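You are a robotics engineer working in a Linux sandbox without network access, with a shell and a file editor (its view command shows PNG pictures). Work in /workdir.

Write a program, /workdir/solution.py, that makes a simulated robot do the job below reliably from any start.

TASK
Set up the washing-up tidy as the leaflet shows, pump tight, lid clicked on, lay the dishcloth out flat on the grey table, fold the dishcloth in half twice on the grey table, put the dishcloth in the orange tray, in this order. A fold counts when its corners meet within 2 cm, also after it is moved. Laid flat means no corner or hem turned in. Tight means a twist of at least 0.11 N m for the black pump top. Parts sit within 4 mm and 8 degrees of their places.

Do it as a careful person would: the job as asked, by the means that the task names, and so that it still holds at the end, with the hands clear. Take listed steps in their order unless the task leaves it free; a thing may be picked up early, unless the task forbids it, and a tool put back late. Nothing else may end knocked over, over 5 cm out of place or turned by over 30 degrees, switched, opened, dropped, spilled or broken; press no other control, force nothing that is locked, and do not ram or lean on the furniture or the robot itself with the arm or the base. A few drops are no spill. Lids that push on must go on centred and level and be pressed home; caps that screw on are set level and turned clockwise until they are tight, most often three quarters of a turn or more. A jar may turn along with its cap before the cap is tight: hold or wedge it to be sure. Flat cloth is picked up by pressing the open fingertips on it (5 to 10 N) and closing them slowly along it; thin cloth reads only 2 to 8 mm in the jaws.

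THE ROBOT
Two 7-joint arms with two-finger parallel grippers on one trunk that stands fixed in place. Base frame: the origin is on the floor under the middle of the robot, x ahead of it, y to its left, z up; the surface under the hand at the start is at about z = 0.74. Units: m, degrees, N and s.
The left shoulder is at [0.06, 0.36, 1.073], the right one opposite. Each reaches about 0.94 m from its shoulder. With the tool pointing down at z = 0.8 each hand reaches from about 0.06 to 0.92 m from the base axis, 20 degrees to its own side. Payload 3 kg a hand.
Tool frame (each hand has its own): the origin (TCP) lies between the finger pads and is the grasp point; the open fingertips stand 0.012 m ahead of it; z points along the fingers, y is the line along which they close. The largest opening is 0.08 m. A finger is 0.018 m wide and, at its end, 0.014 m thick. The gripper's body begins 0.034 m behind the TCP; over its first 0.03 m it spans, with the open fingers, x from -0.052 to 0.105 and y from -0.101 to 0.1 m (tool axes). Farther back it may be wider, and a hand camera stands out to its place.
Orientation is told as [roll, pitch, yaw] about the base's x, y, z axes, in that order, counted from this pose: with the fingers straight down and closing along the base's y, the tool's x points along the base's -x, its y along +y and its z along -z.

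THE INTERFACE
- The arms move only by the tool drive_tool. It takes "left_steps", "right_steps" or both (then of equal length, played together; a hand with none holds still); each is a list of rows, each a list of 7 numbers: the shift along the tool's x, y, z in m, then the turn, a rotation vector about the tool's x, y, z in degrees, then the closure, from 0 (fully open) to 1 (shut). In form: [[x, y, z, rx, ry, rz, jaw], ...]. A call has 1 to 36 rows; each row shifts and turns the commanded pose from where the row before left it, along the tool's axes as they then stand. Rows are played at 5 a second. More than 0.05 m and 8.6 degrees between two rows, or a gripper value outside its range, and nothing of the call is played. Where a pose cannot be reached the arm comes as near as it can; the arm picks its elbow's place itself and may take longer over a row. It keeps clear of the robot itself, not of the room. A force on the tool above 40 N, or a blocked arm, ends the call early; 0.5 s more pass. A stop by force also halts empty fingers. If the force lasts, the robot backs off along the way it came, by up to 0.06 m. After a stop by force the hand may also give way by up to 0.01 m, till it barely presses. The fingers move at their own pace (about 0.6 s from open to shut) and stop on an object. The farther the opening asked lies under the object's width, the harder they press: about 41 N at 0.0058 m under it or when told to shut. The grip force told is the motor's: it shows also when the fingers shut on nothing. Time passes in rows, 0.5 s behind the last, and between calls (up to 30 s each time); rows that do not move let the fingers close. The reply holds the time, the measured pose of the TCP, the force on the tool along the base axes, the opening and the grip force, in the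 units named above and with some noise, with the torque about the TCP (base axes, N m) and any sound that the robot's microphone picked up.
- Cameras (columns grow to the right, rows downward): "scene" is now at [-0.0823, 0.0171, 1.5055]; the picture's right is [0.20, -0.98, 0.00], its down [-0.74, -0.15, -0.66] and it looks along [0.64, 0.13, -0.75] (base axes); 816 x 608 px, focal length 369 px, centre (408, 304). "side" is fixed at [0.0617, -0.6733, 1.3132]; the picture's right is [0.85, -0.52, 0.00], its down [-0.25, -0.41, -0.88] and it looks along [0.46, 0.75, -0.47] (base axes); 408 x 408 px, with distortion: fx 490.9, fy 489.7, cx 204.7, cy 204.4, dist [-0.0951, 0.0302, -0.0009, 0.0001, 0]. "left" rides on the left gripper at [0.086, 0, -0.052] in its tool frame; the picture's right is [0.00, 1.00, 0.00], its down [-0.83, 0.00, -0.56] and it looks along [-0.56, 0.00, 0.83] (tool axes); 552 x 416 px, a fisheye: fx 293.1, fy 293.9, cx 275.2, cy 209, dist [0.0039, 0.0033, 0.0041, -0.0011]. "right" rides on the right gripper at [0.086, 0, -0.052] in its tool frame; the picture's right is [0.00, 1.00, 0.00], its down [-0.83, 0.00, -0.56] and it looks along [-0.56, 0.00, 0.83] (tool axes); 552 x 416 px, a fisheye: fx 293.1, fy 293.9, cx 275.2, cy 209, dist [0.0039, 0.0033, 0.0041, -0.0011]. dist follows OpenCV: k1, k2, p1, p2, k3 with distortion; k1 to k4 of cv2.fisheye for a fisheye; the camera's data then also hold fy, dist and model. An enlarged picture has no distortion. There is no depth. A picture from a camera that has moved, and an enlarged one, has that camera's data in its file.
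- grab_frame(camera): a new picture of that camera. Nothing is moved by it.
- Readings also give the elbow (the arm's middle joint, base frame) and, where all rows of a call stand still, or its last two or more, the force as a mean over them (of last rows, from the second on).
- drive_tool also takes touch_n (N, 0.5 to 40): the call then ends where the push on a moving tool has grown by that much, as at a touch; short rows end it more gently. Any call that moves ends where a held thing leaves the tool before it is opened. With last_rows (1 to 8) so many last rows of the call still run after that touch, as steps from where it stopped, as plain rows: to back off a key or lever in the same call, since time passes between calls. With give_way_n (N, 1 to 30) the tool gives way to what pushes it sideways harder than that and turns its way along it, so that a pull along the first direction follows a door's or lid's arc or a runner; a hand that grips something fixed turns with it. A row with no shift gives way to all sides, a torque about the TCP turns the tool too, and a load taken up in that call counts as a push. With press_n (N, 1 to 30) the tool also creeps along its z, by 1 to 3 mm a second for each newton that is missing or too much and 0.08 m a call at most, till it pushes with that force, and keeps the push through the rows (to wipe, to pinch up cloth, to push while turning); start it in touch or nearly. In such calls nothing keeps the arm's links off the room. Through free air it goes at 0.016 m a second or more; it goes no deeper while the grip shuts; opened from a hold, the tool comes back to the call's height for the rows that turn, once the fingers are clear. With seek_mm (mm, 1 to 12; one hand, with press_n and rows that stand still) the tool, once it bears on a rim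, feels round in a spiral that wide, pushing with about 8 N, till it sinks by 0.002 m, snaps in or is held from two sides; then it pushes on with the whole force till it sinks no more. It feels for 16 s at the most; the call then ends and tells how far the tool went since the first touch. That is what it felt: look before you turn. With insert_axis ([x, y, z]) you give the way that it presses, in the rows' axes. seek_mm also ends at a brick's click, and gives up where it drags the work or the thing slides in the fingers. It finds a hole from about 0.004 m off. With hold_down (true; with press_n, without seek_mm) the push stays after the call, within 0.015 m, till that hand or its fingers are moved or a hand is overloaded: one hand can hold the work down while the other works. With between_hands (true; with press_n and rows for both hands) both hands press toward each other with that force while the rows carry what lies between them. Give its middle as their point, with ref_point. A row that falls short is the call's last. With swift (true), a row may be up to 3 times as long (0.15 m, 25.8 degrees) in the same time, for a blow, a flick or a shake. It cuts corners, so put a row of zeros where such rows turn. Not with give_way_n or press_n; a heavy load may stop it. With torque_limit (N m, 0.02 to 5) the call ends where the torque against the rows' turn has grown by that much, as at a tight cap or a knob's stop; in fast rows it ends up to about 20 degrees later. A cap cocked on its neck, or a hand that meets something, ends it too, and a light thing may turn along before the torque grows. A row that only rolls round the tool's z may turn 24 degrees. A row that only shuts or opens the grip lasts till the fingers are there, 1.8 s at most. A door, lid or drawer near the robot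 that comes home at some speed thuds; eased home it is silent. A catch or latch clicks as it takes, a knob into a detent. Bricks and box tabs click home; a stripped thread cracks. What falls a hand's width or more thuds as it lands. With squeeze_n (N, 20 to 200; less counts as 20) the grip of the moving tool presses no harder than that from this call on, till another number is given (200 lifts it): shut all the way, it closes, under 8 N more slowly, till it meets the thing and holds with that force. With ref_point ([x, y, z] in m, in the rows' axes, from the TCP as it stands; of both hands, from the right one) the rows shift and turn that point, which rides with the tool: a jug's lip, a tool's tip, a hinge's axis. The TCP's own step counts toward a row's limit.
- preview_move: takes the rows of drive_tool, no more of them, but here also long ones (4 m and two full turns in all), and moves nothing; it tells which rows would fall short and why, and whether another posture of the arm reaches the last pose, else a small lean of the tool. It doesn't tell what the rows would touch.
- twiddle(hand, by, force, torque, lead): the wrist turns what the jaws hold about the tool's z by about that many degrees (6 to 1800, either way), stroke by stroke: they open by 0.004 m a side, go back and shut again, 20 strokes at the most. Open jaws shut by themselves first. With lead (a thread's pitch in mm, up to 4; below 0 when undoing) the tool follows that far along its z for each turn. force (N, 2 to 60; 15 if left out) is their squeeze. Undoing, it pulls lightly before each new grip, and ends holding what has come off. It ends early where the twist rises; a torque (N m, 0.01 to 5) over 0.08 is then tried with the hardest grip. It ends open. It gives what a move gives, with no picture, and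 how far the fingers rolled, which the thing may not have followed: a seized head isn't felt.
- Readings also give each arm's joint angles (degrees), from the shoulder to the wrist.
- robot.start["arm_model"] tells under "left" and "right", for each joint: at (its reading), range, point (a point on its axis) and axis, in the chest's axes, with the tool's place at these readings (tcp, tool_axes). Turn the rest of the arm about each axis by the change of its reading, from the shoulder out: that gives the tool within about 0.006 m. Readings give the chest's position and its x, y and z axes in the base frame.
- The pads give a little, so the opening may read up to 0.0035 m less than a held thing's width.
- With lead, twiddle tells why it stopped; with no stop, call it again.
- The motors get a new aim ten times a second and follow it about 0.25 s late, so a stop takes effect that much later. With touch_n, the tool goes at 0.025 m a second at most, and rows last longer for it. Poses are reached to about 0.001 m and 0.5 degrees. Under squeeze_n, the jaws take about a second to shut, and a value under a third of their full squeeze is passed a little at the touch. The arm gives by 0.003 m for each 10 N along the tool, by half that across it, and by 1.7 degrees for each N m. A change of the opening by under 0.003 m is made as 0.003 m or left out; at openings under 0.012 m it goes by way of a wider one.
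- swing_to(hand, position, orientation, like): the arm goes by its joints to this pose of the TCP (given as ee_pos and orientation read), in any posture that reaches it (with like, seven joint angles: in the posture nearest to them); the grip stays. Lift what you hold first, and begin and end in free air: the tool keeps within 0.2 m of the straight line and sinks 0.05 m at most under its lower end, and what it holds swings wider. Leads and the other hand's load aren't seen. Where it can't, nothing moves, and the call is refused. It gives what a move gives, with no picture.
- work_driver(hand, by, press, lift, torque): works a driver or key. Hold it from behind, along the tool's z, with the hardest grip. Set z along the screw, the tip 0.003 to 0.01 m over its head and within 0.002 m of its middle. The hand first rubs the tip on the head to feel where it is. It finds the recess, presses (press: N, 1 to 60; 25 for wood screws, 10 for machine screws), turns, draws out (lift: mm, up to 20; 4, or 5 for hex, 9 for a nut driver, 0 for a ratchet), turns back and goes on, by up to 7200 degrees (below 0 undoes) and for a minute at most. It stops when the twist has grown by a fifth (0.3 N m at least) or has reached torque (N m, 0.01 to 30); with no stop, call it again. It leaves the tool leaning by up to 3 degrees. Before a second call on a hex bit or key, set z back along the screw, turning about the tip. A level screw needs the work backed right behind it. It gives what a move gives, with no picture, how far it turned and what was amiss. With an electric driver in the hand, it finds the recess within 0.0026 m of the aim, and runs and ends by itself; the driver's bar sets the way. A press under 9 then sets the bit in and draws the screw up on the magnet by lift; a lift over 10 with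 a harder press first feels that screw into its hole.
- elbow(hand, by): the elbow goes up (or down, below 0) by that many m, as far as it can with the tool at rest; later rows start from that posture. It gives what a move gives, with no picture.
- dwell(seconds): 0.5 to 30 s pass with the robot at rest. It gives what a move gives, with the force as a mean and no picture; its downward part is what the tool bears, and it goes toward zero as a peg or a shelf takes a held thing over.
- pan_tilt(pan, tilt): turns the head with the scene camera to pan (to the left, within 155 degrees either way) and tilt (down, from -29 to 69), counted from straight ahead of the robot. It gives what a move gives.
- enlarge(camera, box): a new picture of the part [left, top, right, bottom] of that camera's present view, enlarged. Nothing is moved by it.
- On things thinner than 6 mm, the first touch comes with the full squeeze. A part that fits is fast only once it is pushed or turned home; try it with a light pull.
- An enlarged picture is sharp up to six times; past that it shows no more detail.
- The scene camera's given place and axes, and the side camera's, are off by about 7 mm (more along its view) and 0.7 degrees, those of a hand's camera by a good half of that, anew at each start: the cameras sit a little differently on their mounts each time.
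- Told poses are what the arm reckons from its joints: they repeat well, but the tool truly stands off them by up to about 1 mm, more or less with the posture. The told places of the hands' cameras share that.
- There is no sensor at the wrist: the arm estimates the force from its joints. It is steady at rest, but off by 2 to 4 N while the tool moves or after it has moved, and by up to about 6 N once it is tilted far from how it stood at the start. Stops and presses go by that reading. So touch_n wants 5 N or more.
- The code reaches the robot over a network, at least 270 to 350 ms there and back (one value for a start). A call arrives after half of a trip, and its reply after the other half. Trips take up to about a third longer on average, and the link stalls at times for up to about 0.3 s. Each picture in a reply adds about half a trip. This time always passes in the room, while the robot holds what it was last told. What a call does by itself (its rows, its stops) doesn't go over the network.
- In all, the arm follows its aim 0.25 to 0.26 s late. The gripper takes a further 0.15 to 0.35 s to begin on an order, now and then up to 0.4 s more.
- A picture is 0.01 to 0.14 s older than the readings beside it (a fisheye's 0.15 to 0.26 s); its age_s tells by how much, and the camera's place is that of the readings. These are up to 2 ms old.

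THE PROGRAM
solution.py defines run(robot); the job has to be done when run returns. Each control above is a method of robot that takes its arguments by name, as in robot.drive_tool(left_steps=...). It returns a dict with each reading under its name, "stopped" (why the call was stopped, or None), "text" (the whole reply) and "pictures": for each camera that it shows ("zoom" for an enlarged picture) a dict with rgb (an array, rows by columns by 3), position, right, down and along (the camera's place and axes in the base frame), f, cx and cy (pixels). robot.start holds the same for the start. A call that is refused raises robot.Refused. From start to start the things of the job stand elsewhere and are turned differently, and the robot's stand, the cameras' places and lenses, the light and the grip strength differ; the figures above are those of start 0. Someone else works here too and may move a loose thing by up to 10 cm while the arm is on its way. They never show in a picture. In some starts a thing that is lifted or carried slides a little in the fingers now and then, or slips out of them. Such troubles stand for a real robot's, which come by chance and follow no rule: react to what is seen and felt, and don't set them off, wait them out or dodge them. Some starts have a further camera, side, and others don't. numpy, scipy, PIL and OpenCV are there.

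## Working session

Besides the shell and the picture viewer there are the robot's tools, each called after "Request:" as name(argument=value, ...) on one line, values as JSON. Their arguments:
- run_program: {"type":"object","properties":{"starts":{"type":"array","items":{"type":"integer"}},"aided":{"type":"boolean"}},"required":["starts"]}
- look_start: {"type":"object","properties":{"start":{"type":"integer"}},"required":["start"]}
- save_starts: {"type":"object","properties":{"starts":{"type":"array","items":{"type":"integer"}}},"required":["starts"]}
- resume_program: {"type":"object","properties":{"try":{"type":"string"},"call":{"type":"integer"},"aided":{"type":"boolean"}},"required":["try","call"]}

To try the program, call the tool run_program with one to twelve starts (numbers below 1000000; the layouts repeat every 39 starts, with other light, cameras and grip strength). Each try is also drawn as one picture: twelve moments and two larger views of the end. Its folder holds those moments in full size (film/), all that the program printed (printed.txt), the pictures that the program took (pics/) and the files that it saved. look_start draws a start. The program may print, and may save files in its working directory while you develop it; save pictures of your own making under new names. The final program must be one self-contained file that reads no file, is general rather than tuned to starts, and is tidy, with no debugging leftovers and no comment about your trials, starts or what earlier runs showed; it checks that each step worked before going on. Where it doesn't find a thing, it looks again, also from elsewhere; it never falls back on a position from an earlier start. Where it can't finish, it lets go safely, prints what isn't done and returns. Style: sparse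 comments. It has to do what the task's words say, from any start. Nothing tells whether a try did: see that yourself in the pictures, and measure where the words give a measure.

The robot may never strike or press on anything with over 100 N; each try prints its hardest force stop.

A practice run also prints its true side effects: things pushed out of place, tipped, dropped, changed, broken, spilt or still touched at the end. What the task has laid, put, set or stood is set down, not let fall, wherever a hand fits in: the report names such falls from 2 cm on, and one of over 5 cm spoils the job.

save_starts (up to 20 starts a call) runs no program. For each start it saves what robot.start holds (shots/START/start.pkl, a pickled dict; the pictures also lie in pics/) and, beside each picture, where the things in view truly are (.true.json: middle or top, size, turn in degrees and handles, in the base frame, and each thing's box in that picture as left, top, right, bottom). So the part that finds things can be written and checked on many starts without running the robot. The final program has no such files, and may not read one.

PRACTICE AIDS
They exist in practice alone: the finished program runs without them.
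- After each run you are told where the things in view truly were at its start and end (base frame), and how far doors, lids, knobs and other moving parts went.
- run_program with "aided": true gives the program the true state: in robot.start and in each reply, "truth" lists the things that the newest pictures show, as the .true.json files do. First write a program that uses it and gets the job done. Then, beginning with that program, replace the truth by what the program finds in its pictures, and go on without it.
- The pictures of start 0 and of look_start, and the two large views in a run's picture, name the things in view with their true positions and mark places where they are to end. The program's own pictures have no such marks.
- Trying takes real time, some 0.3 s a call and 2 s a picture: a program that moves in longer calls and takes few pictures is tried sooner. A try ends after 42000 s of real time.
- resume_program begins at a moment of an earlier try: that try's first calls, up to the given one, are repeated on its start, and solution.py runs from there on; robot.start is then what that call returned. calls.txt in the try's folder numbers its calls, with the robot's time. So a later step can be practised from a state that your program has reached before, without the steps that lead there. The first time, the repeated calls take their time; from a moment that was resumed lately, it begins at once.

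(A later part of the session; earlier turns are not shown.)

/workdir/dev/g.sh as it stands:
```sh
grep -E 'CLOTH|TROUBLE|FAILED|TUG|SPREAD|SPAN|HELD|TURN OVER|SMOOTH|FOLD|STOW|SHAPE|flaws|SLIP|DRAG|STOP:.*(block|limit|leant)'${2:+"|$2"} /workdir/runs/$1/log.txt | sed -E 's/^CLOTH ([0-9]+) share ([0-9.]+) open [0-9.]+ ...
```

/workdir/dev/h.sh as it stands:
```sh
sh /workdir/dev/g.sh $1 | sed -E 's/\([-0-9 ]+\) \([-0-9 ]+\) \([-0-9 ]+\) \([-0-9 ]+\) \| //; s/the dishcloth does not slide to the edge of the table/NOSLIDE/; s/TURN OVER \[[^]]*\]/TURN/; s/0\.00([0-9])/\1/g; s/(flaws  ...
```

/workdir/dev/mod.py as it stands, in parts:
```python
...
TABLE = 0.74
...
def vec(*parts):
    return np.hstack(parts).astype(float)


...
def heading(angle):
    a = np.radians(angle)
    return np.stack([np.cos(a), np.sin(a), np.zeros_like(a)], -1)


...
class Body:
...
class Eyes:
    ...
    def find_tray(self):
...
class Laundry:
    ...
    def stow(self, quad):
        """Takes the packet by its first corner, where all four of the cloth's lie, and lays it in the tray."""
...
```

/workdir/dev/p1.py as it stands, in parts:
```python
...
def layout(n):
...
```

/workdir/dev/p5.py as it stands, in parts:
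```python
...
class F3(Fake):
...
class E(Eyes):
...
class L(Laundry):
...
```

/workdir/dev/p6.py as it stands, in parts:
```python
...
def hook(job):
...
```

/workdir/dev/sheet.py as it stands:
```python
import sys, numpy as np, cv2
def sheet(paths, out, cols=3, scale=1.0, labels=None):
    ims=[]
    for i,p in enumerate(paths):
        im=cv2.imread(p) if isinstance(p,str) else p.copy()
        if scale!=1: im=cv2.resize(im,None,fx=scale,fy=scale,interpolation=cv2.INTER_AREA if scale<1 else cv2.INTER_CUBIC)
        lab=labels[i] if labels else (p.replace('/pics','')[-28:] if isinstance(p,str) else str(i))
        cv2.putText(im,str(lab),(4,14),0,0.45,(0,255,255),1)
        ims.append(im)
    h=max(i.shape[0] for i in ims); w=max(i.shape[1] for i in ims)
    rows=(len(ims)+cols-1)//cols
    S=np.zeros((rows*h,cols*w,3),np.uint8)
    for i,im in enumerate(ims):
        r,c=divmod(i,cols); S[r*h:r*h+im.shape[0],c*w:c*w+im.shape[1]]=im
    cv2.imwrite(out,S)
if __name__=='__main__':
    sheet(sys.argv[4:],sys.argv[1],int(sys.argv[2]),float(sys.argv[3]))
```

```bash
cd /workdir/runs; for f in 027_start42 027_start55 030_start42; do echo == $f; grep -B3 -A7 "has slipped" $f/log.txt | grep -v -E "^PLAN" | cut -c1-260; done | head -80; grep -l "left the tool" */log.txt | tr '\n' ' '
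```

```text
== 027_start42
  #157 t356.1 drive[1]  L[0.3592,0.1278,0.7707] o[-0.1,10.0,39.9] F[1.8,1.5,-0.7] T[-0.4,0.13,-0.02] g0.0544  
   gap 0.0544
  #158 t358.4 drive[6]  L[0.3595,0.128,0.8909] o[0.0,10.0,40.0] F[0.2,1.6,-1.2] T[-0.46,0.12,-0.02] g0.0433 STOP:row 6 (left hand): the held thing left the tool {'heard': 'thud'}
TROUBLE the dish has slipped
  #159 t359.5 drive[1]  L[0.3593,0.1279,0.9103] o[0.0,9.9,40.0] F[0.3,2.1,-2.1] T[-0.44,0.1,-0.08] g0.0000  
  #160 t360.7 swing  L[0.3592,0.1281,0.8905] o[0.0,10.0,40.0] F[-0.5,1.7,0.4] T[-0.25,0.08,0.15] g0.0000  
  #161 t366.0 drive[4] {'touch_n': 8} L[0.3597,0.1278,0.781] o[0.0,9.9,40.0] F[1.2,3.4,1.1] T[-0.43,0.17,0.0] g0.0000  
  #162 t367.7 drive[4] {'touch_n': 6} L[0.3597,0.128,0.7641] o[0.0,9.9,40.0] F[0.6,0.9,1.1] T[-0.27,0.26,0.04] g0.0000  
   short by -0.0065
  #163 t368.7 drive[1]  L[0.3597,0.1279,0.7644] o[0.0,9.9,40.0] F[0.6,0.8,1.0] T[-0.28,0.26,0.05] g0.0000  
  #164 t370.2 drive[1]  L[0.3597,0.1279,0.7643] o[0.0,9.9,40.0] F[0.7,0.9,1.0] T[-0.27,0.27,0.02] g0.0109  
== 027_start55
  #35 t79.9 drive[1]  L[0.5562,0.3702,0.7763] o[0.1,-0.2,-1.9] F[2.4,0.6,2.5] T[-0.2,0.06,-0.1] g0.0394 STOP:row 1 (left hand): the force on the tool passed its limit at 40 N (the readings are from after the stop) {'stops so far': '1, the hardest at 40 N'}
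   gap 0.0394
  #36 t81.9 drive[6]  L[0.5544,0.3702,0.8916] o[0.0,0.0,-1.9] F[1.2,-1.5,-3.4] T[0.42,0.08,-0.14] g0.0000  {'stops so far': '1, the hardest at 40 N'}
TROUBLE the pump has slipped
  #37 t82.9 drive[1]  L[0.5545,0.37,0.8905] o[0.0,0.1,-1.9] F[1.7,-0.8,-1.3] T[0.29,0.03,-0.07] g0.0000  {'stops so far': '1, the hardest at 40 N'}
  #38 t84.5 drive[1]  L[0.554,0.3699,0.8902] o[0.0,0.0,-1.9] F[2.4,1.2,-1.4] T[0.0,0.12,-0.05] g0.0800  {'stops so far': '1, the hardest at 40 N'}
  #39 t86.0 drive[3]  L[0.5537,0.3701,0.9383] o[0.0,0.0,-1.9] F[0.4,0.8,-0.7] T[-0.11,-0.18,-0.25] g0.0800  {'stops so far': '1, the hardest at 40 N'}
  #40 t89.0 swing  L[0.6711,0.3782,1.1596] o[0.0,21.8,30.0] F[0.5,1.5,0.9] T[-0.04,-0.16,0.02] g0.0800  {'stops so far': '1, the hardest at 40 N'}
  #41 t-1.0 enlar {'camera': 'left', 'box': [110, 0, 440, 295]}   {'1.20 times; it has an f, cx and cy of its own': ''}
  #42 t91.8 swing  L[0.6021,0.3114,1.1224] o[-0.1,7.0,65.0] F[0.3,-1.4,0.1] T[0.18,-0.1,-0.07] g0.0800  {'stops so far': '1, the hardest at 40 N'}
  #43 t-1.0 enlar {'camera': 'left', 'box': [110, 0, 440, 295]}   {'1.20 times; it has an f, cx and cy of its own': ''}
--
  #225 t463.9 drive[1]  L[0.4785,0.4651,0.7922] o[0.0,-0.1,-130.0] F[1.9,-1.8,-0.5] T[0.21,0.11,-0.11] g0.0315  {'stops so far': '1, the hardest at 40 N'}
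   gap 0.0315
  #226 t465.4 drive[6]  L[0.478,0.4652,0.8702] o[0.0,0.1,-130.0] F[0.7,1.7,-1.4] T[-0.15,-0.03,-0.32] g0.0000 STOP:row 4 (left hand): the held thing left the tool {'stops so far': '1, the hardest at 40 N'}
TROUBLE the brush has slipped
  #227 t466.5 drive[1]  L[0.4782,0.4655,0.87] o[0.0,0.0,-130.0] F[0.5,1.5,-2.0] T[-0.15,-0.06,-0.22] g0.0000  {'stops so far': '1, the hardest at 40 N'}
  #228 t468.4 drive[1]  L[0.4782,0.4654,0.87] o[0.0,0.0,-130.0] F[0.5,1.5,-2.0] T[-0.15,-0.06,-0.23] g0.0800  {'stops so far': '1, the hardest at 40 N'}
  #229 t470.0 drive[4]  L[0.4778,0.4654,0.94] o[0.0,0.0,-130.0] F[0.7,2.4,-0.8] T[-0.11,-0.12,-0.23] g0.0800  {'stops so far': '1, the hardest at 40 N'}
  #230 t473.9 swing  L[0.6712,0.3177,1.1597] o[-0.2,22.0,-30.0] F[0.5,1.0,-2.9] T[-0.13,0.26,-0.12] g0.0800  {'stops so far': '1, the hardest at 40 N'}
  #231 t-1.0 enlar {'camera': 'left', 'box': [110, 0, 440, 295]}   {'1.20 times; it has an f, cx and cy of its own': ''}
  #232 t477.4 swing  L[0.5934,0.317,1.1225] o[-0.1,7.1,50.1] F[1.5,0.0,0.5] T[0.24,0.02,-0.12] g0.0800  {'stops so far': '1, the hardest at 40 N'}
  #233 t-1.0 enlar {'camera': 'left', 'box': [110, 0, 440, 295]}   {'1.20 times; it has an f, cx and cy of its own': ''}
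== 030_start42
  #218 t459.9 drive[1]  L[0.6125,0.2022,0.8022] o[0.2,0.1,170.1] F[0.8,-0.3,1.4] T[-0.2,0.12,0.1] g0.0439  
   gap 0.0439
  #219 t462.1 drive[6]  L[0.6123,0.2019,0.9227] o[-0.3,0.1,170.1] F[2.0,3.1,-0.1] T[-0.43,0.29,-0.18] g0.0261 STOP:row 6 (left hand): the held thing left the tool {'heard': 'thud'}
TROUBLE the tin has slipped
  #220 t463.2 drive[1]  L[0.6123,0.202,0.9223] o[-0.3,0.0,170.1] F[2.0,3.3,-0.2] T[-0.43,0.29,-0.18] g0.0000  
  #221 t464.3 drive[1]  L[0.6123,0.202,0.9224] o[-0.3,0.0,170.1] F[2.2,3.2,-0.1] T[-0.42,0.29,-0.18] g0.0000  
  #222 t466.2 drive[1]  L[0.6123,0.202,0.9224] o[-0.3,0.0,170.1] F[2.1,3.3,-0.1] T[-0.43,0.3,-0.17] g0.0800  
  #223 t467.2 drive[1]  L[0.6123,0.202,0.9396] o[-0.3,0.1,170.1] F[0.7,0.6,-0.2] T[-0.05,0.13,-0.06] g0.0800  
  #224 t472.0 swing  L[0.5732,0.2691,1.1591] o[-0.1,22.0,-30.0] F[2.7,1.4,-1.0] T[-0.18,0.32,0.07] g0.0800  
  #225 t-1.0 enlar {'camera': 'left', 'box': [110, 0, 440, 295]}   {'1.20 times; it has an f, cx and cy of its own': ''}
  #226 t475.4 swing  L[0.4955,0.2678,1.1222] o[0.0,6.9,50.2] F[0.2,-0.7,-1.6] T[-0.12,0.15,-0.16] g0.0800  
007_start89/log.txt 011_start132/log.txt 011_start15/log.txt 011_start166/log.txt 013_start12/log.txt 016_start1/log.txt 016_start2/log.txt 016_start9/log.txt 023_start0/log.txt 026_start51/log.txt 026_start55/log.txt 027_start42/log.txt 027_start55/log.txt 028_start12/log.txt 028_start14/log.txt 028_start19/log.txt 029_start45/log.txt 030_start42/log.txt 030_start83/log.txt 
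```

```bash
cd /workdir/runs; for f in 007_start89 011_start132 011_start15 011_start166 026_start51 026_start55; do echo == $f; grep -B2 -A1 "left the tool" $f/log.txt | cut -c1-230 | head -8; done; ls 030_start42; grep -A14 "has slipped" 030_start42/log.txt | grep SEEN; grep "SEEN tin" 030_start42/log.txt; cat 030_start42/calls.txt | sed -n 250,275p | cut -c1-150
```

```text
== 007_start89
   cloth [[0.579, 0.055, 0.745], [0.512, -0.11, 0.747], [0.595, 0.176, 0.741], [0.347, 0.204, 0.751]] 0.57 0.77 {}
t 29.4 (262s) ('l', [0.3641, 0.192, 0.7691], [0.2, -0.1, 54.8], 'F', [0.0, -2.3, -0.6], 'T', [0.29, 0.02, 0.06], 'gap', 0.0473, 0.1) ('r', [0.5208, -0.0922, 0.768], [-0.1, 0.6, -30.1], 'F', [0.4, -0.1, -1.8], 'T', [-0.01, 0.03, 0.
t 32.0 (291s) ('l', [0.3642, 0.1921, 0.7669], [0.2, -0.1, 54.6], 'F', [-0.5, -2.9, 0.3], 'T', [0.35, -0.06, -0.04], 'gap', 0.0, 25.4) ('r', [0.5208, -0.0921, 0.7567], [0.0, 0.6, -30.1], 'F', [0.1, -0.4, -1.0], 'T', [-0.02, 0.1, 0.
t 36.8 (343s) ('l', [0.6997, 0.1948, 0.9785], [0.0, 0.1, 0.2], 'F', [0.0, -2.1, -0.4], 'T', [0.19, -0.06, 0.05], 'gap', 0.0, 25.5) ('r', [0.699, -0.0946, 0.9804], [-0.1, 0.1, 0.0], 'F', [0.3, 0.0, -0.5], 'T', [-0.06, -0.05, -0.03]
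== 011_start132
  #26 t48.1 drive[1]  L[0.54,0.3647,0.8082] o[-0.1,0.2,17.9] F[-1.7,-1.2,1.8] T[0.21,-0.2,0.14] g0.0472  
   TRUE pump [0.532, 0.361, 0.791] yaw -72.0 tilt 0 [0.746, 0.836] 
  #27 t49.1 drive[6]  L[0.5397,0.3645,0.8384] o[-0.2,0.0,17.9] F[-2.1,1.5,1.1] T[-0.23,-0.21,0.15] g0.0337 STOP:row 2 (left hand): the held thing left the tool 
   TRUE pump [0.531, 0.362, 0.82] yaw -74.0 tilt 0 [0.775, 0.865] 
== 011_start15
  #26 t45.5 drive[1]  L[0.5393,0.3646,0.808] o[0.1,-0.2,17.9] F[0.8,-0.2,1.3] T[0.01,0.15,0.14] g0.0471  
   TRUE pump [0.531, 0.363, 0.791] yaw -72.0 tilt 0 [0.746, 0.836] 
  #27 t46.4 drive[6]  L[0.5388,0.3643,0.8329] o[-0.3,-0.3,17.9] F[0.9,-1.0,-0.1] T[-0.22,0.13,0.06] g0.0204 STOP:row 2 (left hand): the held thing left the tool 
   TRUE pump [0.531, 0.362, 0.791] yaw -69.0 tilt 1 [0.746, 0.837] 
== 011_start166
  #32 t56.9 drive[1]  L[0.5783,0.3393,0.8079] o[0.2,0.1,24.1] F[-0.2,0.4,1.1] T[0.07,-0.11,-0.06] g0.0473  
   TRUE pump [0.57, 0.336, 0.791] yaw -66.0 tilt 0 [0.746, 0.836] 
  #33 t58.1 drive[6]  L[0.578,0.3393,0.8374] o[0.2,0.1,24.2] F[0.1,0.1,-1.2] T[0.01,0.03,-0.19] g0.0334 STOP:row 2 (left hand): the held thing left the tool 
   TRUE pump [0.57, 0.335, 0.819] yaw -65.0 tilt 0 [0.774, 0.865] 
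== 026_start51
  #100 t274.7 drive[12]  L[0.8857,0.4065,0.8519] o[-0.2,-14.9,30.1] F[1.0,-1.0,1.9] T[0.1,0.1,0.27] g0.0798  
  #101 t276.6 drive[1]  L[0.8856,0.4067,0.852] o[-0.1,-14.8,30.0] F[0.8,-1.1,4.0] T[0.14,0.2,0.09] g0.0343  
  #102 t280.0 drive[13]  L[0.8872,0.4047,0.8527] o[0.3,-14.9,-36.6] F[0.8,-0.7,3.2] T[0.06,0.2,0.18] g0.0000 STOP:row 11 (left hand): the held thing left the tool 
TROUBLE the pump jams
== 026_start55
   gap 0.0386
  #42 t107.3 drive[6]  L[0.5572,0.3778,0.8932] o[0.2,-15.1,-2.1] F[1.4,-0.7,-1.9] T[0.12,-0.22,-0.22] g0.0386  
  #43 t110.3 swing  L[0.4695,0.148,0.8924] o[0.4,-14.6,-59.1] F[1.9,0.7,-1.1] T[0.05,-0.11,-0.2] g0.0000 STOP:stopped (left hand): the held thing left the tool {'heard': 'thud'}
TROUBLE the left arm was stopped: stopped (left hand): the held thing left the tool; the commanded pose is now the measured one
  #44 t111.4 drive[1]  L[0.4696,0.1478,0.8923] o[0.4,-14.6,-59.2] F[1.5,1.1,-0.5] T[0.01,-0.12,-0.15] g0.0000  
calls.txt
film
film.png
log.txt
pics
printed.txt
rec.pkl
solution.py
top01.jpg
   SEEN base fit 0.89 at [0.6004 0.4387 0.74  ] yaw -4 err [ 2.4 -1.3] true yaw -4 tilt 0 foot 0.740
   SEEN tin fit 0.42 at [0.5361 0.0473 0.74  ] yaw 0 err [ -92.9 -240.7] true yaw -11 tilt 90 foot 0.735
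   SEEN lid fit 1.28 at [0.448  0.2029 0.74  ] yaw 0 err [-0.   0.9] true yaw 20 tilt 0 foot 0.740
   SEEN block fit 1.41 at [0.5119 0.3502 0.74  ] yaw -1 err [0.9 0.2] true yaw -91 tilt 0 foot 0.740
   SEEN tin fit 0.52 at [0.6108 0.1935 0.74  ] yaw 0 err [-1.2 -8.5] true yaw -81 tilt 0 foot 0.740
   SEEN tin fit 1.35 at [0.6125 0.2    0.74  ] yaw 0 err [ 0.5 -2. ] true yaw -81 tilt 0 foot 0.740
   SEEN tin fit 1.28 at [0.6108 0.2009 0.74  ] yaw 0 err [-1.2 -1.1] true yaw -81 tilt 0 foot 0.740
   SEEN tin fit 1.20 at [0.6126 0.2022 0.74  ] yaw 0 moved [1.8 1.3] err [0.6 0.2] true yaw -81 tilt 0 foot 0.740
   SEEN tin fit 0.42 at [0.5361 0.0473 0.74  ] yaw 0 err [ -92.9 -240.7] true yaw -11 tilt 90 foot 0.735
   SEEN tin fit 0.37 at [0.5362 0.0467 0.74  ] yaw 0 err [ -92.8 -241.3] true yaw -11 tilt 90 foot 0.735
   SEEN tin fit 0.25 at [0.5836 0.1275 0.74  ] yaw 0 err [ -45.4 -160.5] true yaw -11 tilt 90 foot 0.735
```

```bash
cd /workdir; cat dev/s2.py; for r in 029 030; do python3 dev/s2.py $r; done; for s in 88 93 91 84 96; do echo == $s; sh dev/h.sh 030_start$s | sed -n '/^FOLD/,$p' | grep -E "^CLOTH|FOLD|STOW|SHAPE|TROUBLE" | cut -c1-190; done
```

```text
import re,glob,sys,numpy as np
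np.set_printoptions(suppress=True,linewidth=200)
for f in sorted(glob.glob('/workdir/runs/0[23][0-9]_start*/log.txt')):
    if f.split('/')[3][:3] not in sys.argv[1:]: continue
    prev=None; out=[]; held=False; kind=None
    for l in open(f):
        if l.startswith(('FOLD','STOW')): kind=l[:4]; held=False
        if l.startswith(('TROUBLE','TURN','SPREAD')): kind=None
        if 'PLAN both' in l: plan=re.findall(r'\), (\d+)\)',l)
        if 'HELD' in l: held=True
        if l.startswith('CLOTH'):
            C=np.array([list(map(float,g.split())) for g in re.findall(r'\(([-\d ]+)\)',l)])
            if kind=='FOLD' and held:
                o=np.argsort(prev[:,0]); near,far=o[:2],o[2:]
                if np.ptp(prev[:,1])>100:
                    near=near[np.argsort(-prev[near,1])]; far=far[np.argsort(-prev[far,1])]
                    out.append('F1 L%s R%s t%s'%((C[near[0]]-C[far[0]]).astype(int),(C[near[1]]-C[far[1]]).astype(int),','.join(plan)))
                else: out.append('F2 %s t%s max %.0f'%((C[near].mean(0)-C[far].mean(0)).round().astype(int),','.join(plan),np.linalg.norm(C[:,None]-C,axis=-1).max()))
                kind=None
            prev=C
    if out: print(f.split('/')[3],re.sub(' +',' ',' | '.join(out)))
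029_start43 F1 L[-2 -7 2] R[-6 1 2] t25,25 | F2 [ 4 -4 2] t25,25 max 10
029_start44 F1 L[-5 -6 2] R[-4 0 4] t25,25 | F2 [-6 -2 4] t25,25 max 11
029_start46 F1 L[-4 -6 2] R[-7 -4 12] t25,25 | F2 [ 4 -8 6] t25,25 max 17
029_start48 F1 L[-6 -2 10] R[-2 4 4] t25,25 | F2 [ 0 -2 4] t25,25 max 9
029_start51 F1 L[-3 -1 5] R[-4 3 5] t0,12
029_start53 F1 L[-3 -3 1] R[-6 2 14] t25,25 | F2 [ 3 -2 3] t25,25 max 9
029_start54 F1 L[-11 -3 -2] R[-11 2 7] t25,25
029_start55 F1 L[ 0 -7 1] R[-8 -3 3] t25,25 | F2 [-2 -1 6] t25,25 max 9
029_start58 F1 L[-7 -5 9] R[-8 -1 8] t25,25 | F2 [ 2 -7 2] t25,25 max 14
030_start84 F1 L[ 1 -3 2] R[-3 -1 6] t25,25 | F2 [ 2 -4 3] t25,25 max 8
030_start88 F1 L[-15 2 11] R[-5 4 2] t25,25 | F2 [ 6 -15 4] t12,25 max 28
030_start91 F1 L[-2 -3 2] R[-2 7 9] t25,25 | F2 [-4 -2 7] t25,25 max 19
030_start93 F1 L[ 13 -28 0] R[-1 -4 4] t12,25 | F2 [-4 -8 6] t12,25 max 14
030_start96 F1 L[ 0 -3 2] R[-5 -4 1] t25,25 | F2 [ 4 -10 4] t12,25 max 15
== 88
== 93
== 91
== 84
== 96
```

```bash
cd /workdir/runs; for s in 88 93 91 96; do echo == $s; sed -n '/^FOLD/,$p' 030_start$s/log.txt | grep -E "^CLOTH|FOLD|STOW|SHAPE|TROUBLE|PLAN both" | cut -c1-200 | sed 's/np.float64//g'; done | head -90
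```

```text
== 88
FOLD
CLOTH 9 share 1.00 open 0.98 top 9 (606  130  2) (607 -142  1) (274 -146 -3) (275  126 -7) | 272 333 272 331 max 432 
   PLAN both 6.7 (-90, (0, -11), 25) (90, (0, 0), 25) apart 0.034
CLOTH 10 share 0.52 open 0.51 top 15 (606  130  2) (608 -143  1) (603 -139  3) (591  132 13) | 273 7 271 19 max 276 
   SHAPE sides [277. 167. 278. 168.] errors [2. 0. 8. 2.] moved [[-2.0, 0.0], [1.0, -2.0], [1.0, -2.0], [-1.0, 7.0]] fill 1.01
FOLD
CLOTH 11 share 0.52 open 0.51 top 14 (278   78  1) (552   62  1) (549   58  3) (274   64 11) | 274 5 275 18 max 278 
   PLAN both 7.1 (-90, (0, -11), 12) (90, (0, 11), 25) apart 0.009
CLOTH 12 share 0.26 open 0.26 top 28 (549   55  4) (549   63  1) (545   59  3) (558   37  8) | 9 6 26 21 max 28 
   SHAPE sides [175. 132. 165. 139.] errors [ 7. -6. -2. -2.] moved [[2.0, -1.0], [4.0, -8.0], [-2.0, 3.0], [-1.0, 1.0]] fill 1.01
STOW
CLOTH 13 share 0.26 open 0.26 top 28 (270   45  2) (264   40 -4) (269   40  0) (278   63  7) | 10 6 26 20 max 29 
CLOTH 14 share 0.26 open 0.27 top 33 (480  -74 15) (483  -78  5) (479  -73 14) (497  -62 16) | 11 11 21 21 max 24 
   SHAPE sides [140. 166. 137. 173.] errors [-2. -5.  3.  4.] moved [[-4.0, 2.0], [-5.0, 4.0], [-9.0, 2.0], [0.0, 5.0]] fill 1.01
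== 93
FOLD
CLOTH 10 share 1.01 open 0.98 top 9 (602  115  9) (605 -158  1) (271 -160  2) (274  114 -3) | 273 334 274 328 max 430 
   PLAN both 8.2 (-90, (17, 6), 12) (90, (0, 11), 25) apart 0.040
CLOTH 11 share 0.51 open 0.50 top 24 (596  119  7) (604 -156  1) (603 -160  5) (609   91  7) | 275 6 251 31 max 279 
   SHAPE sides [276. 166. 275. 168.] errors [ 3. -1.  4. -1.] moved [[-4.0, 0.0], [-2.0, -3.0], [-2.0, -1.0], [-5.0, 3.0]] fill 1.01
FOLD
CLOTH 12 share 0.51 open 0.51 top 22 (268   56 -3) (545   50  1) (549   49  4) (296   67  6) | 277 5 254 31 max 281 
   PLAN both 6.9 (-90, (0, -11), 12) (90, (0, 11), 25) apart 0.014
CLOTH 13 share 0.27 open 0.26 top 25 (541   45  9) (536   56  1) (542   53  3) (529   49  7) | 14 7 14 13 max 14 
   SHAPE sides [172. 143. 170. 135.] errors [ 5.  6.  4. -3.] moved [[-6.0, -12.0], [4.0, -17.0], [10.0, 2.0], [-9.0, 6.0]] fill 1.02
STOW
CLOTH 14 share 0.27 open 0.26 top 25 (266   14  6) (262    5 -7) (260   12 -3) (269    3  4) | 16 8 15 12 max 16 
TROUBLE neither hand can do that
CLOTH 15 share 0.27 open 0.26 top 25 (266   14  6) (262    5 -7) (260   12 -3) (269    3  4) | 16 8 15 12 max 16 
CLOTH 16 share 0.27 open 0.27 top 24 (316   14  8) (310    5  1) (309   12  3) (318    3  7) | 13 7 13 11 max 13 
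STOW
CLOTH 17 share 0.27 open 0.27 top 24 (267   12  6) (263    3 -5) (261   10 -2) (270    1  4) | 15 8 14 12 max 15 
TROUBLE neither hand can do that
CLOTH 18 share 0.27 open 0.27 top 24 (267   12  6) (263    3 -5) (261   10 -2) (270    1  4) | 15 8 14 12 max 15 
CLOTH 19 share 0.27 open 0.27 top 24 (317   12  8) (311    3  1) (310   10  3) (319    1  7) | 13 7 13 11 max 13 
STOW
CLOTH 20 share 0.27 open 0.27 top 24 (271   11  7) (267    2 -4) (265    9  0) (273    0  6) | 15 8 13 11 max 15 
CLOTH 21 share 0.26 open 0.26 top 27 (472 -110 13) (469 -111  7) (471 -105  9) (468 -116 12) | 7 7 12 7 max 12 
   SHAPE sides [139. 169. 139. 168.] errors [-1. -2. -2. -6.] moved [[1.0, 4.0], [-2.0, 5.0], [-4.0, 7.0], [-6.0, 5.0]] fill 1.01
== 91
FOLD
CLOTH 13 share 1.00 open 0.97 top 20 (328  129 -3) (325 -142 -11) (655 -150  1) (655  125  1) | 271 330 275 327 max 430 
   PLAN both 4.8 (-90, (0, -11), 25) (90, (0, 0), 25) apart 0.056
CLOTH 14 share 0.52 open 0.50 top 10 (653  120  3) (654 -146 10) (656 -153  1) (655  123  1) | 266 12 276 4 max 276 
   SHAPE sides [277. 167. 275. 168.] errors [ 4. -1.  6.  2.] moved [[-3.0, -3.0], [-1.0, -7.0], [-2.0, -2.0], [-2.0, 3.0]] fill 1.01
FOLD
CLOTH 15 share 0.51 open 0.50 top 10 (325   79  1) (591   69 10) (598   71  1) (327   82 -6) | 266 12 271 8 max 273 
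   PLAN both 3.7 (-90, (0, -11), 25) (90, (0, 11), 25) apart 0.016
CLOTH 16 share 0.26 open 0.25 top 22 (594   66  9) (591   70 10) (597   72  1) (586   72 16) | 5 11 19 12 max 19 
   SHAPE sides [172. 139. 170. 133.] errors [ 4.  3.  1. -6.] moved [[0.0, 2.0], [-6.0, -1.0], [-2.0, 1.0], [-6.0, 3.0]] fill 1.02
STOW
CLOTH 17 share 0.26 open 0.26 top 20 (315  141  4) (314  136  4) (312  141 -8) (316  131  9) | 5 13 20 11 max 20 
CLOTH 18 share 0.26 open 0.26 top 21 (547  -37 11) (542  -34 12) (544  -31  5) (537  -43 15) | 6 8 17 12 max 17 
   SHAPE sides [135. 169. 142. 170.] errors [-0.  1.  2. -4.] moved [[-1.0, 4.0], [-4.0, 5.0], [-2.0, 7.0], [-3.0, 10.0]] fill 1.01
TROUBLE cannot find the brush
== 96
FOLD
CLOTH 9 share 1.01 open 0.98 top 6 (608  112  3) (607 -160  1) (271 -160 -3) (274  118 -3) | 272 336 278 334 max 434 
   PLAN both 6.7 (-90, (0, -11), 25) (90, (0, 0), 25) apart 0.033
CLOTH 10 share 0.52 open 0.52 top 11 (605  115  2) (608 -159  1) (603 -163  2) (605  112  4) | 274 6 275 4 max 278 
   SHAPE sides [277. 166. 278. 167.] errors [ 4. -1.  8. -2.] moved [[-1.0, 1.0], [1.0, -2.0], [1.0, -2.0], [-2.0, 6.0]] fill 1.01
FOLD
CLOTH 11 share 0.51 open 0.51 top 11 (272   61  0) (547   53  1) (551   48  2) (276   62  2) | 275 6 275 5 max 279 
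   PLAN both 6.7 (-90, (0, -11), 12) (90, (0, 11), 25) apart 0.013
CLOTH 12 share 0.27 open 0.27 top 23 (546   46  6) (540   58  1) (544   53  2) (547   45  5) | 14 6 9 2 max 15 
   SHAPE sides [171. 141. 180. 139.] errors [ 4.  4. 12. -1.] moved [[-5.0, -2.0], [-2.0, -6.0], [2.0, -6.0], [-6.0, 7.0]] fill 1.01
TROUBLE the corners of the dishcloth do not meet
CLOTH 13 share 0.27 open 0.27 top 23 (546   46  6) (540   58  1) (544   53  2) (547   45  5) | 14 6 9 2 max 15 
CLOTH 14 share 0.27 open 0.27 top 23 (546   46  6) (540   58  1) (544   53  2) (547   45  5) | 14 6 9 2 max 15 
   PLAN both 6.6 (-90, -20, 0, 0) (-90, 0, 0, 0) apart 0.008
TROUBLE the grip has missed
CLOTH 15 share 0.26 open 0.26 top 21 (533   54  7) (542   64  1) (545   59  2) (547   50  5) | 15 6 10 15 max 15 
CLOTH 16 share 0.26 open 0.26 top 21 (538  113  7) (547  123  1) (550  118  2) (553  109  5) | 15 6 10 16 max 16 
CLOTH 17 share 0.26 open 0.26 top 18 (562   57  7) (571   68  1) (573   63  2) (576   54  5) | 15 5 10 14 max 15 
   PLAN both 5.7 (-90, 0, 15, 0) (90, -20, 0, 0) apart 0.022
TROUBLE the two grips are too close along the cloth
CLOTH 18 share 0.26 open 0.26 top 38 (534  -22  4) (570   32  1) (573   26  3) (572   16  8) | 65 7 11 54 max 65 
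CLOTH 19 share 0.26 open 0.26 top 38 (578  -45  4) (606   14  1) (609    8  3) (610   -2  8) | 65 7 11 54 max 65 
CLOTH 20 share 0.26 open 0.26 top 38 (629  -63  4) (654   -3  1) (658   -8  3) (659  -19  8) | 65 7 12 53 max 65 
   PLAN both 5.7 (-90, 0, 0, 15) (90, 0, -15, -15) apart 0.011
TROUBLE the two grips are too close along the cloth
CLOTH 21 share 0.19 open 0.19 top 38 (593  -58  8) (615  -38  1) (609  -45  3) (610  -42  4) | 31 9 3 24 max 31 
   PLAN both 7.3 (-90, 0, 0, 0) (-90, 0, -15, 0) apart 0.005
TROUBLE the two grips are too close along the cloth
CLOTH 22 share 0.21 open 0.20 top 33 (591  -27  7) (601  -15  1) (591  -20  3) (605  -24  1) | 17 11 15 16 max 17 
CLOTH 23 share 0.21 open 0.20 top 27 (539   -7  7) (547    7  1) (537    0  3) (551   -2  1) | 17 12 14 14 max 17 
CLOTH 24 share 0.21 open 0.20 top 27 (483   10  7) (490   24  1) (481   17  3) (495   15  1) | 17 12 14 14 max 17 
   PLAN both 7.0 (-90, -20, 15, 15) (-90, 0, 0, 15) apart 0.015
TROUBLE the two grips are too close along the cloth
```

```bash
cd /workdir; cat dev/p5.py; sed -n 50,70p dev/p6.py; sed -n '/^STOW/,$p' runs/030_start93/log.txt | grep -E "offer|SEEN tray|PLAN|TROUBLE" | cut -c1-200 | head -30;  grep -E "SEEN (tin|lid|brush|dish|bottle|block|pump|base)" runs/030_start93/log.txt | head -16 | tail -8 | cut -c1-100; grep edges runs/030_start93/log.txt
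```

```text
"""Planning of the cloth steps on the saved layouts, with an ideal cloth."""
from p1 import *
class F3(Fake):
    def reply(s):
        r=Fake.reply(s)
        for n in ('left','right'):
            if s.gap[n]<0.001: r[n+'_finger_gap']=0.004
        return r
class Seen:
    def __init__(s,q): s.q=q; s.centre=q.mean(0); s.edge=q; s.share=1
    def quad(s):
        q=s.q[np.argsort(bearing(s.q-s.q.mean(0)))]; return np.roll(q,-(np.roll(q,-1,0)-q)[:,1].argmin(),0).copy()
    def near_side(s): return np.array([0,sides_of(s.quad())[0]])
class E(Eyes):
    def look(s,wide=False): return None
    def find_tray(s):
        s.visit(s.room.things['tray'].pos,0.5,(0,10,20,30,40,50),-45+np.array([0,15,-15,30,-30])); return s.room.things['tray']
    def find_cloth(s,centre):
        s.visit(centre,0.47,(0,10,20,30)); q=s.q
        s.room.cloth=balls(np.linspace(np.linspace(q[0],q[1],8),np.linspace(q[3],q[2],8),8).reshape(-1,3)+.011*UP,.02); return Seen(q)
class L(Laundry):
    def slide(s,start,end,turn=0.0,gap=0.07):
        Laundry.slide(s,start,end,turn,gap); s.eyes.q=end-0.003*unit(end-start)+(s.eyes.q-start)@spin(turn*UP).T
def assembled(n):
    room=layout(n)
    if os.environ.get('MOVE'):
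        r=np.random.default_rng(n+100*int(os.environ['MOVE'])); d=vec(r.choice([.241,.291,.341,.391,.441])-room.front,r.choice([.549,.599,.649])-room.wall,0)
        room.front+=d[0]; room.wall+=d[1]; room.things={k:Pose(p.pos+d,p.axes) for k,p in room.things.items()}; room.cloth[:,:3]+=d
    for name in PARTS:
        room.things[name]=upright(room.seat(name),bearing(room.things['base'].axes[:,0])-90); room.fitted.append(name)
    return room
def rect(front,y,length,width,yaw=0):
    return vec(front+.027+length/2,y,TABLE)+np.array([(-1,1,0),(-1,-1,0),(1,-1,0),(1,1,0)])*(length/2,width/2,0)@spin(yaw*UP).T
if __name__=='__main__':
  mod.trace=lambda *a:None
  out=[]
  mod.log=lambda *a: out.append(' '.join(map(str,a)).replace('   PLAN ','').replace('np.float64','').replace(', ',',')) if 'PLAN' in str(a[0]) and ('both' in a[0] or float(a[0].split()[-1])>4) else None
  for n in map(int,sys.argv[1:]):
   for length,width in (CLOTH[::-1],CLOTH):
    f=F3(n); body=Body(f); room=assembled(n); eyes=E(body,room); job=L(body,room,eyes); t0=time.process_time(); out.clear()
    try:
        job.home=eyes.find_tray()
        job.move_tray(upright((min(job.front+0.55,0.94),room.wall-0.789,TABLE),90))
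        eyes.q=rect(room.front,job.lane,length,width,3); job.centre=job.middle
        out.append('T'); job.turn_over(job.look()); quad=eyes.q=rect(room.front,job.lane,length,width)
        out.append('M'); job.smooth(job.look().quad())
        if length<.3:
            raise Trouble('end')
        for step in (job.fold,job.fold,job.stow):
            out.append(step.__name__[0].upper()); eyes.q=step(quad); quad=np.roll(job.check_shape(eyes.q),1,0)
    except Trouble as e: out.append('!!! %s'%e)
    print(n,'%.2f %.2f'%(room.front,room.wall),length,'t %.0f cpu %.0f'%(f.t,time.process_time()-t0),' | '.join(out),flush=True)
          for step in (job.fold,job.fold,job.stow):
            print(step.__name__); eyes.q=step(quad); quad=np.roll(job.check_shape(eyes.q),1,0)
    except Trouble as e:
        import traceback; print('!!! %s'%e,[f.name for f in traceback.extract_tb(e.__traceback__)]); [print(h.name,h.pos.round(3),h.q.round(),'room',np.round([clearance([s],h.spheres(h.q)) for s in room.solids()[:8]+[h.other.bulk()]],3)) for h in job.crew.hands]
   offer off [275.8] y 49 true - seen [[3.0, -1.0, 3.0]]
   PLAN left 0.3 120
   offer off [-4.7] y 3 true - seen [[2.0, 4.0, -3.0]]
   SEEN tray fit 1.03 at [ 0.8388 -0.2422  0.74  ] yaw 90 err [-1.2 -2.2] true yaw -90 tilt 0 foot 0.740
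   PLAN right 0.8 (array([ 0.4396, -0.1811,  0.76  ]), np.float64(0.27819650334270885))
   SEEN tray fit 1.20 at [ 0.558  -0.1794  0.74  ] yaw 90 err [-0.  -1.4] true yaw -90 tilt 0 foot 0.740
TROUBLE neither hand can do that
   PLAN right 0.3 -30
   offer off [45.2] y 3 true - seen [[2.0, -3.0, 1.0]]
   PLAN left 0.3 -150
   offer off [-4.8] y 0 true - seen [[3.0, 5.0, -2.0]]
   SEEN tray fit 1.15 at [ 0.5576 -0.1799  0.74  ] yaw 90 err [-0.4 -1.9] true yaw -90 tilt 0 foot 0.740
TROUBLE neither hand can do that
   PLAN right 0.4 -30
   offer off [43.5] y 1 true - seen [[4.0, 4.0, 3.0]]
   PLAN left 0.3 -150
   offer off [-2.1] y 0 true - seen [[4.0, 4.0, 0.0]]
   SEEN tray fit 1.16 at [ 0.5579 -0.1802  0.74  ] yaw 90 err [-0.1 -2.2] true yaw -90 tilt 0 foot 0.740
   PLAN right 2.5 (np.float64(-37.831151627754), 35, 0)
PLAN bottle 2.1 0.0 0.069 room 0.0037 0.0426
PLAN bottle 1.3 0.0 0.074 room 0.0087 0.0449
PLAN pump 1.9 0.0 0.066 room 0.0040 0.0407
PLAN strokes 0.2 0 50
   SEEN base fit 1.18 at [0.6577 0.421  0.74  ] yaw 93 err [-0.3 -1. ] true yaw 93 tilt 0 foot 0.740
   SEEN bottle fit 1.57 at [0.677  0.2083 0.74  ] yaw 0 err [-0.  -0.7] true yaw 122 tilt 0 foot 0.7
   SEEN lid fit 1.25 at [0.5675 0.2277 0.74  ] yaw 0 err [-0.5 -1.3] true yaw -129 tilt 0 foot 0.740
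   SEEN block fit 1.01 at [0.5394 0.3623 0.74  ] yaw 17 err [-0.6 -2.7] true yaw -72 tilt 0 foot 0.7
   SEEN brush fit 1.00 at [0.4575 0.3289 0.74  ] yaw 0 err [-0.5 -1.1] true yaw 173 tilt 0 foot 0.74
   SEEN pump fit 1.62 at [0.5391 0.3648 0.746 ] yaw -160 err [ 0. -0.] true yaw -72 tilt 0 foot 0.74
   SEEN dish fit 0.37 at [0.7884 0.2073 0.74  ] yaw 0 err [ 429.4 -245.7] true yaw -62 tilt 0 foot 0
   SEEN tin fit 1.29 at [0.352  0.2417 0.74  ] yaw 0 err [-1.  -1.3] true yaw -118 tilt 0 foot 0.740
edges 0.2930 0.5480
edges 0.2900 0.5480
```

```bash
cd /workdir/dev; cat > p8.py <<'EOF'
from p6 import *
mod.trace=lambda *a:None
mod.log=lambda *a: print(' '.join(map(str,a)).replace('np.float64',''))
for off in (-0.0047,-0.002,0.004):
    n=15; f=F3(n); body=Body(f); room=layout(n); eyes=E(body,room); job=L(body,room,eyes); hook(job)
    room.front=job.front=0.290
    job.home=eyes.find_tray(); print(job.home.pos,job.lane)
    c=vec(job.front-0.027+off,0.008,TABLE); a,b=heading(-38)*.169,heading(52)*.139
    quad=np.array([c,c+a,c+a+b,c+b]); eyes.q=quad
    job.offer=lambda q,*a: q
    job.move_tray=lambda *a: None
    try: job.stow(quad)
    except Trouble as e: print('!!!',e)
EOF
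python3 p8.py
```

```text
[ 0.559 -0.179  0.74 ] -0.025
STOW
  left 60 courses 60 with stations
    43.9 (np.float64(38.0), 35, -12) st 1.8 bad [] lee 21 j3@-1 elbow 81 arm 0.007(s2@18) palm 0.002(s3@1) fin 0.044(s2@18)
    44.0 (np.float64(38.0), 35, 0) st 1.0 bad [] lee 21 j3@-1 elbow 65 arm -0.006(s2@18) palm -0.020(s2@18) fin 0.040(s2@18)
    44.7 (np.float64(38.0), 35, -24) st 2.6 bad [] lee 21 j3@-1 elbow 91 arm 0.020(s2@18) palm 0.002(s3@1) fin 0.049(s2@18)
    45.4 (np.float64(38.0), 20, -12) st 3.3 bad [] lee 21 j3@-1 elbow 86 arm 0.017(s2@18) palm 0.002(s3@1) fin 0.044(s2@18)
    45.5 (np.float64(38.0), 20, 0) st 2.5 bad [] lee 21 j3@-1 elbow 72 arm 0.005(s2@18) palm -0.007(s2@18) fin 0.039(s2@18)
    46.1 (np.float64(38.0), 5, 0) st 4.0 bad [] lee 21 j3@-1 elbow 72 arm 0.016(s2@18) palm 0.002(s3@1) fin 0.041(s2@18)
  right 60 courses 60 with stations
    44.3 (np.float64(-142.0), 35, 0) st 2.1 bad [] lee 24 j3@-1 elbow 54 arm 0.030(s5@18) palm 0.002(s3@1) fin 0.044(s5@18)
    45.1 (np.float64(-142.0), 35, 12) st 2.9 bad [] lee 24 j3@-1 elbow 61 arm 0.036(s5@18) palm 0.002(s3@1) fin 0.044(s5@18)
    45.8 (np.float64(-142.0), 20, 0) st 3.6 bad [] lee 24 j3@-1 elbow 80 arm 0.041(s3@1) palm 0.002(s3@1) fin 0.052(s5@18)
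    45.9 (np.float64(-142.0), 35, 24) st 3.7 bad [] lee 24 j3@-1 elbow 66 arm 0.041(s3@1) palm 0.002(s3@1) fin 0.044(s5@18)
    46.1 (np.float64(-142.0), 35, -12) st 2.9 bad [] lee 24 j3@-1 elbow 46 arm 0.021(s5@18) palm 0.001(s5@18) fin 0.045(s5@18)
    46.5 (np.float64(38.0), 20, 0) st 2.5 bad [] lee 10 j5@18 elbow 119 arm 0.005(s2@18) palm -0.018(s2@18) fin 0.039(s2@18)
!!! neither hand can do that
[ 0.559 -0.179  0.74 ] -0.025
STOW
   PLAN right 3.6 ((-142.0), 35, 0)
   HELD [0.004]
[ 0.559 -0.179  0.74 ] -0.025
STOW
   PLAN right 3.3 ((-142.0), 35, 0)
   HELD [0.004]
```

```bash
cd /workdir; ls runs/030_start42/pics | grep zoom.png | tail -9 | tr '\n' ' '; python3 dev/sheet.py /tmp/a.png 3 0.8 $(ls runs/030_start42/pics/*zoom.png | tail -9 | head -6); python3 -c "
from PIL import Image; print(Image.open('/tmp/a.png').size)"
```

```text
265_zoom.png 267_zoom.png 269_zoom.png 271_zoom.png 273_zoom.png 275_zoom.png 278_zoom.png 280_zoom.png 282_zoom.png (1326, 884)
```

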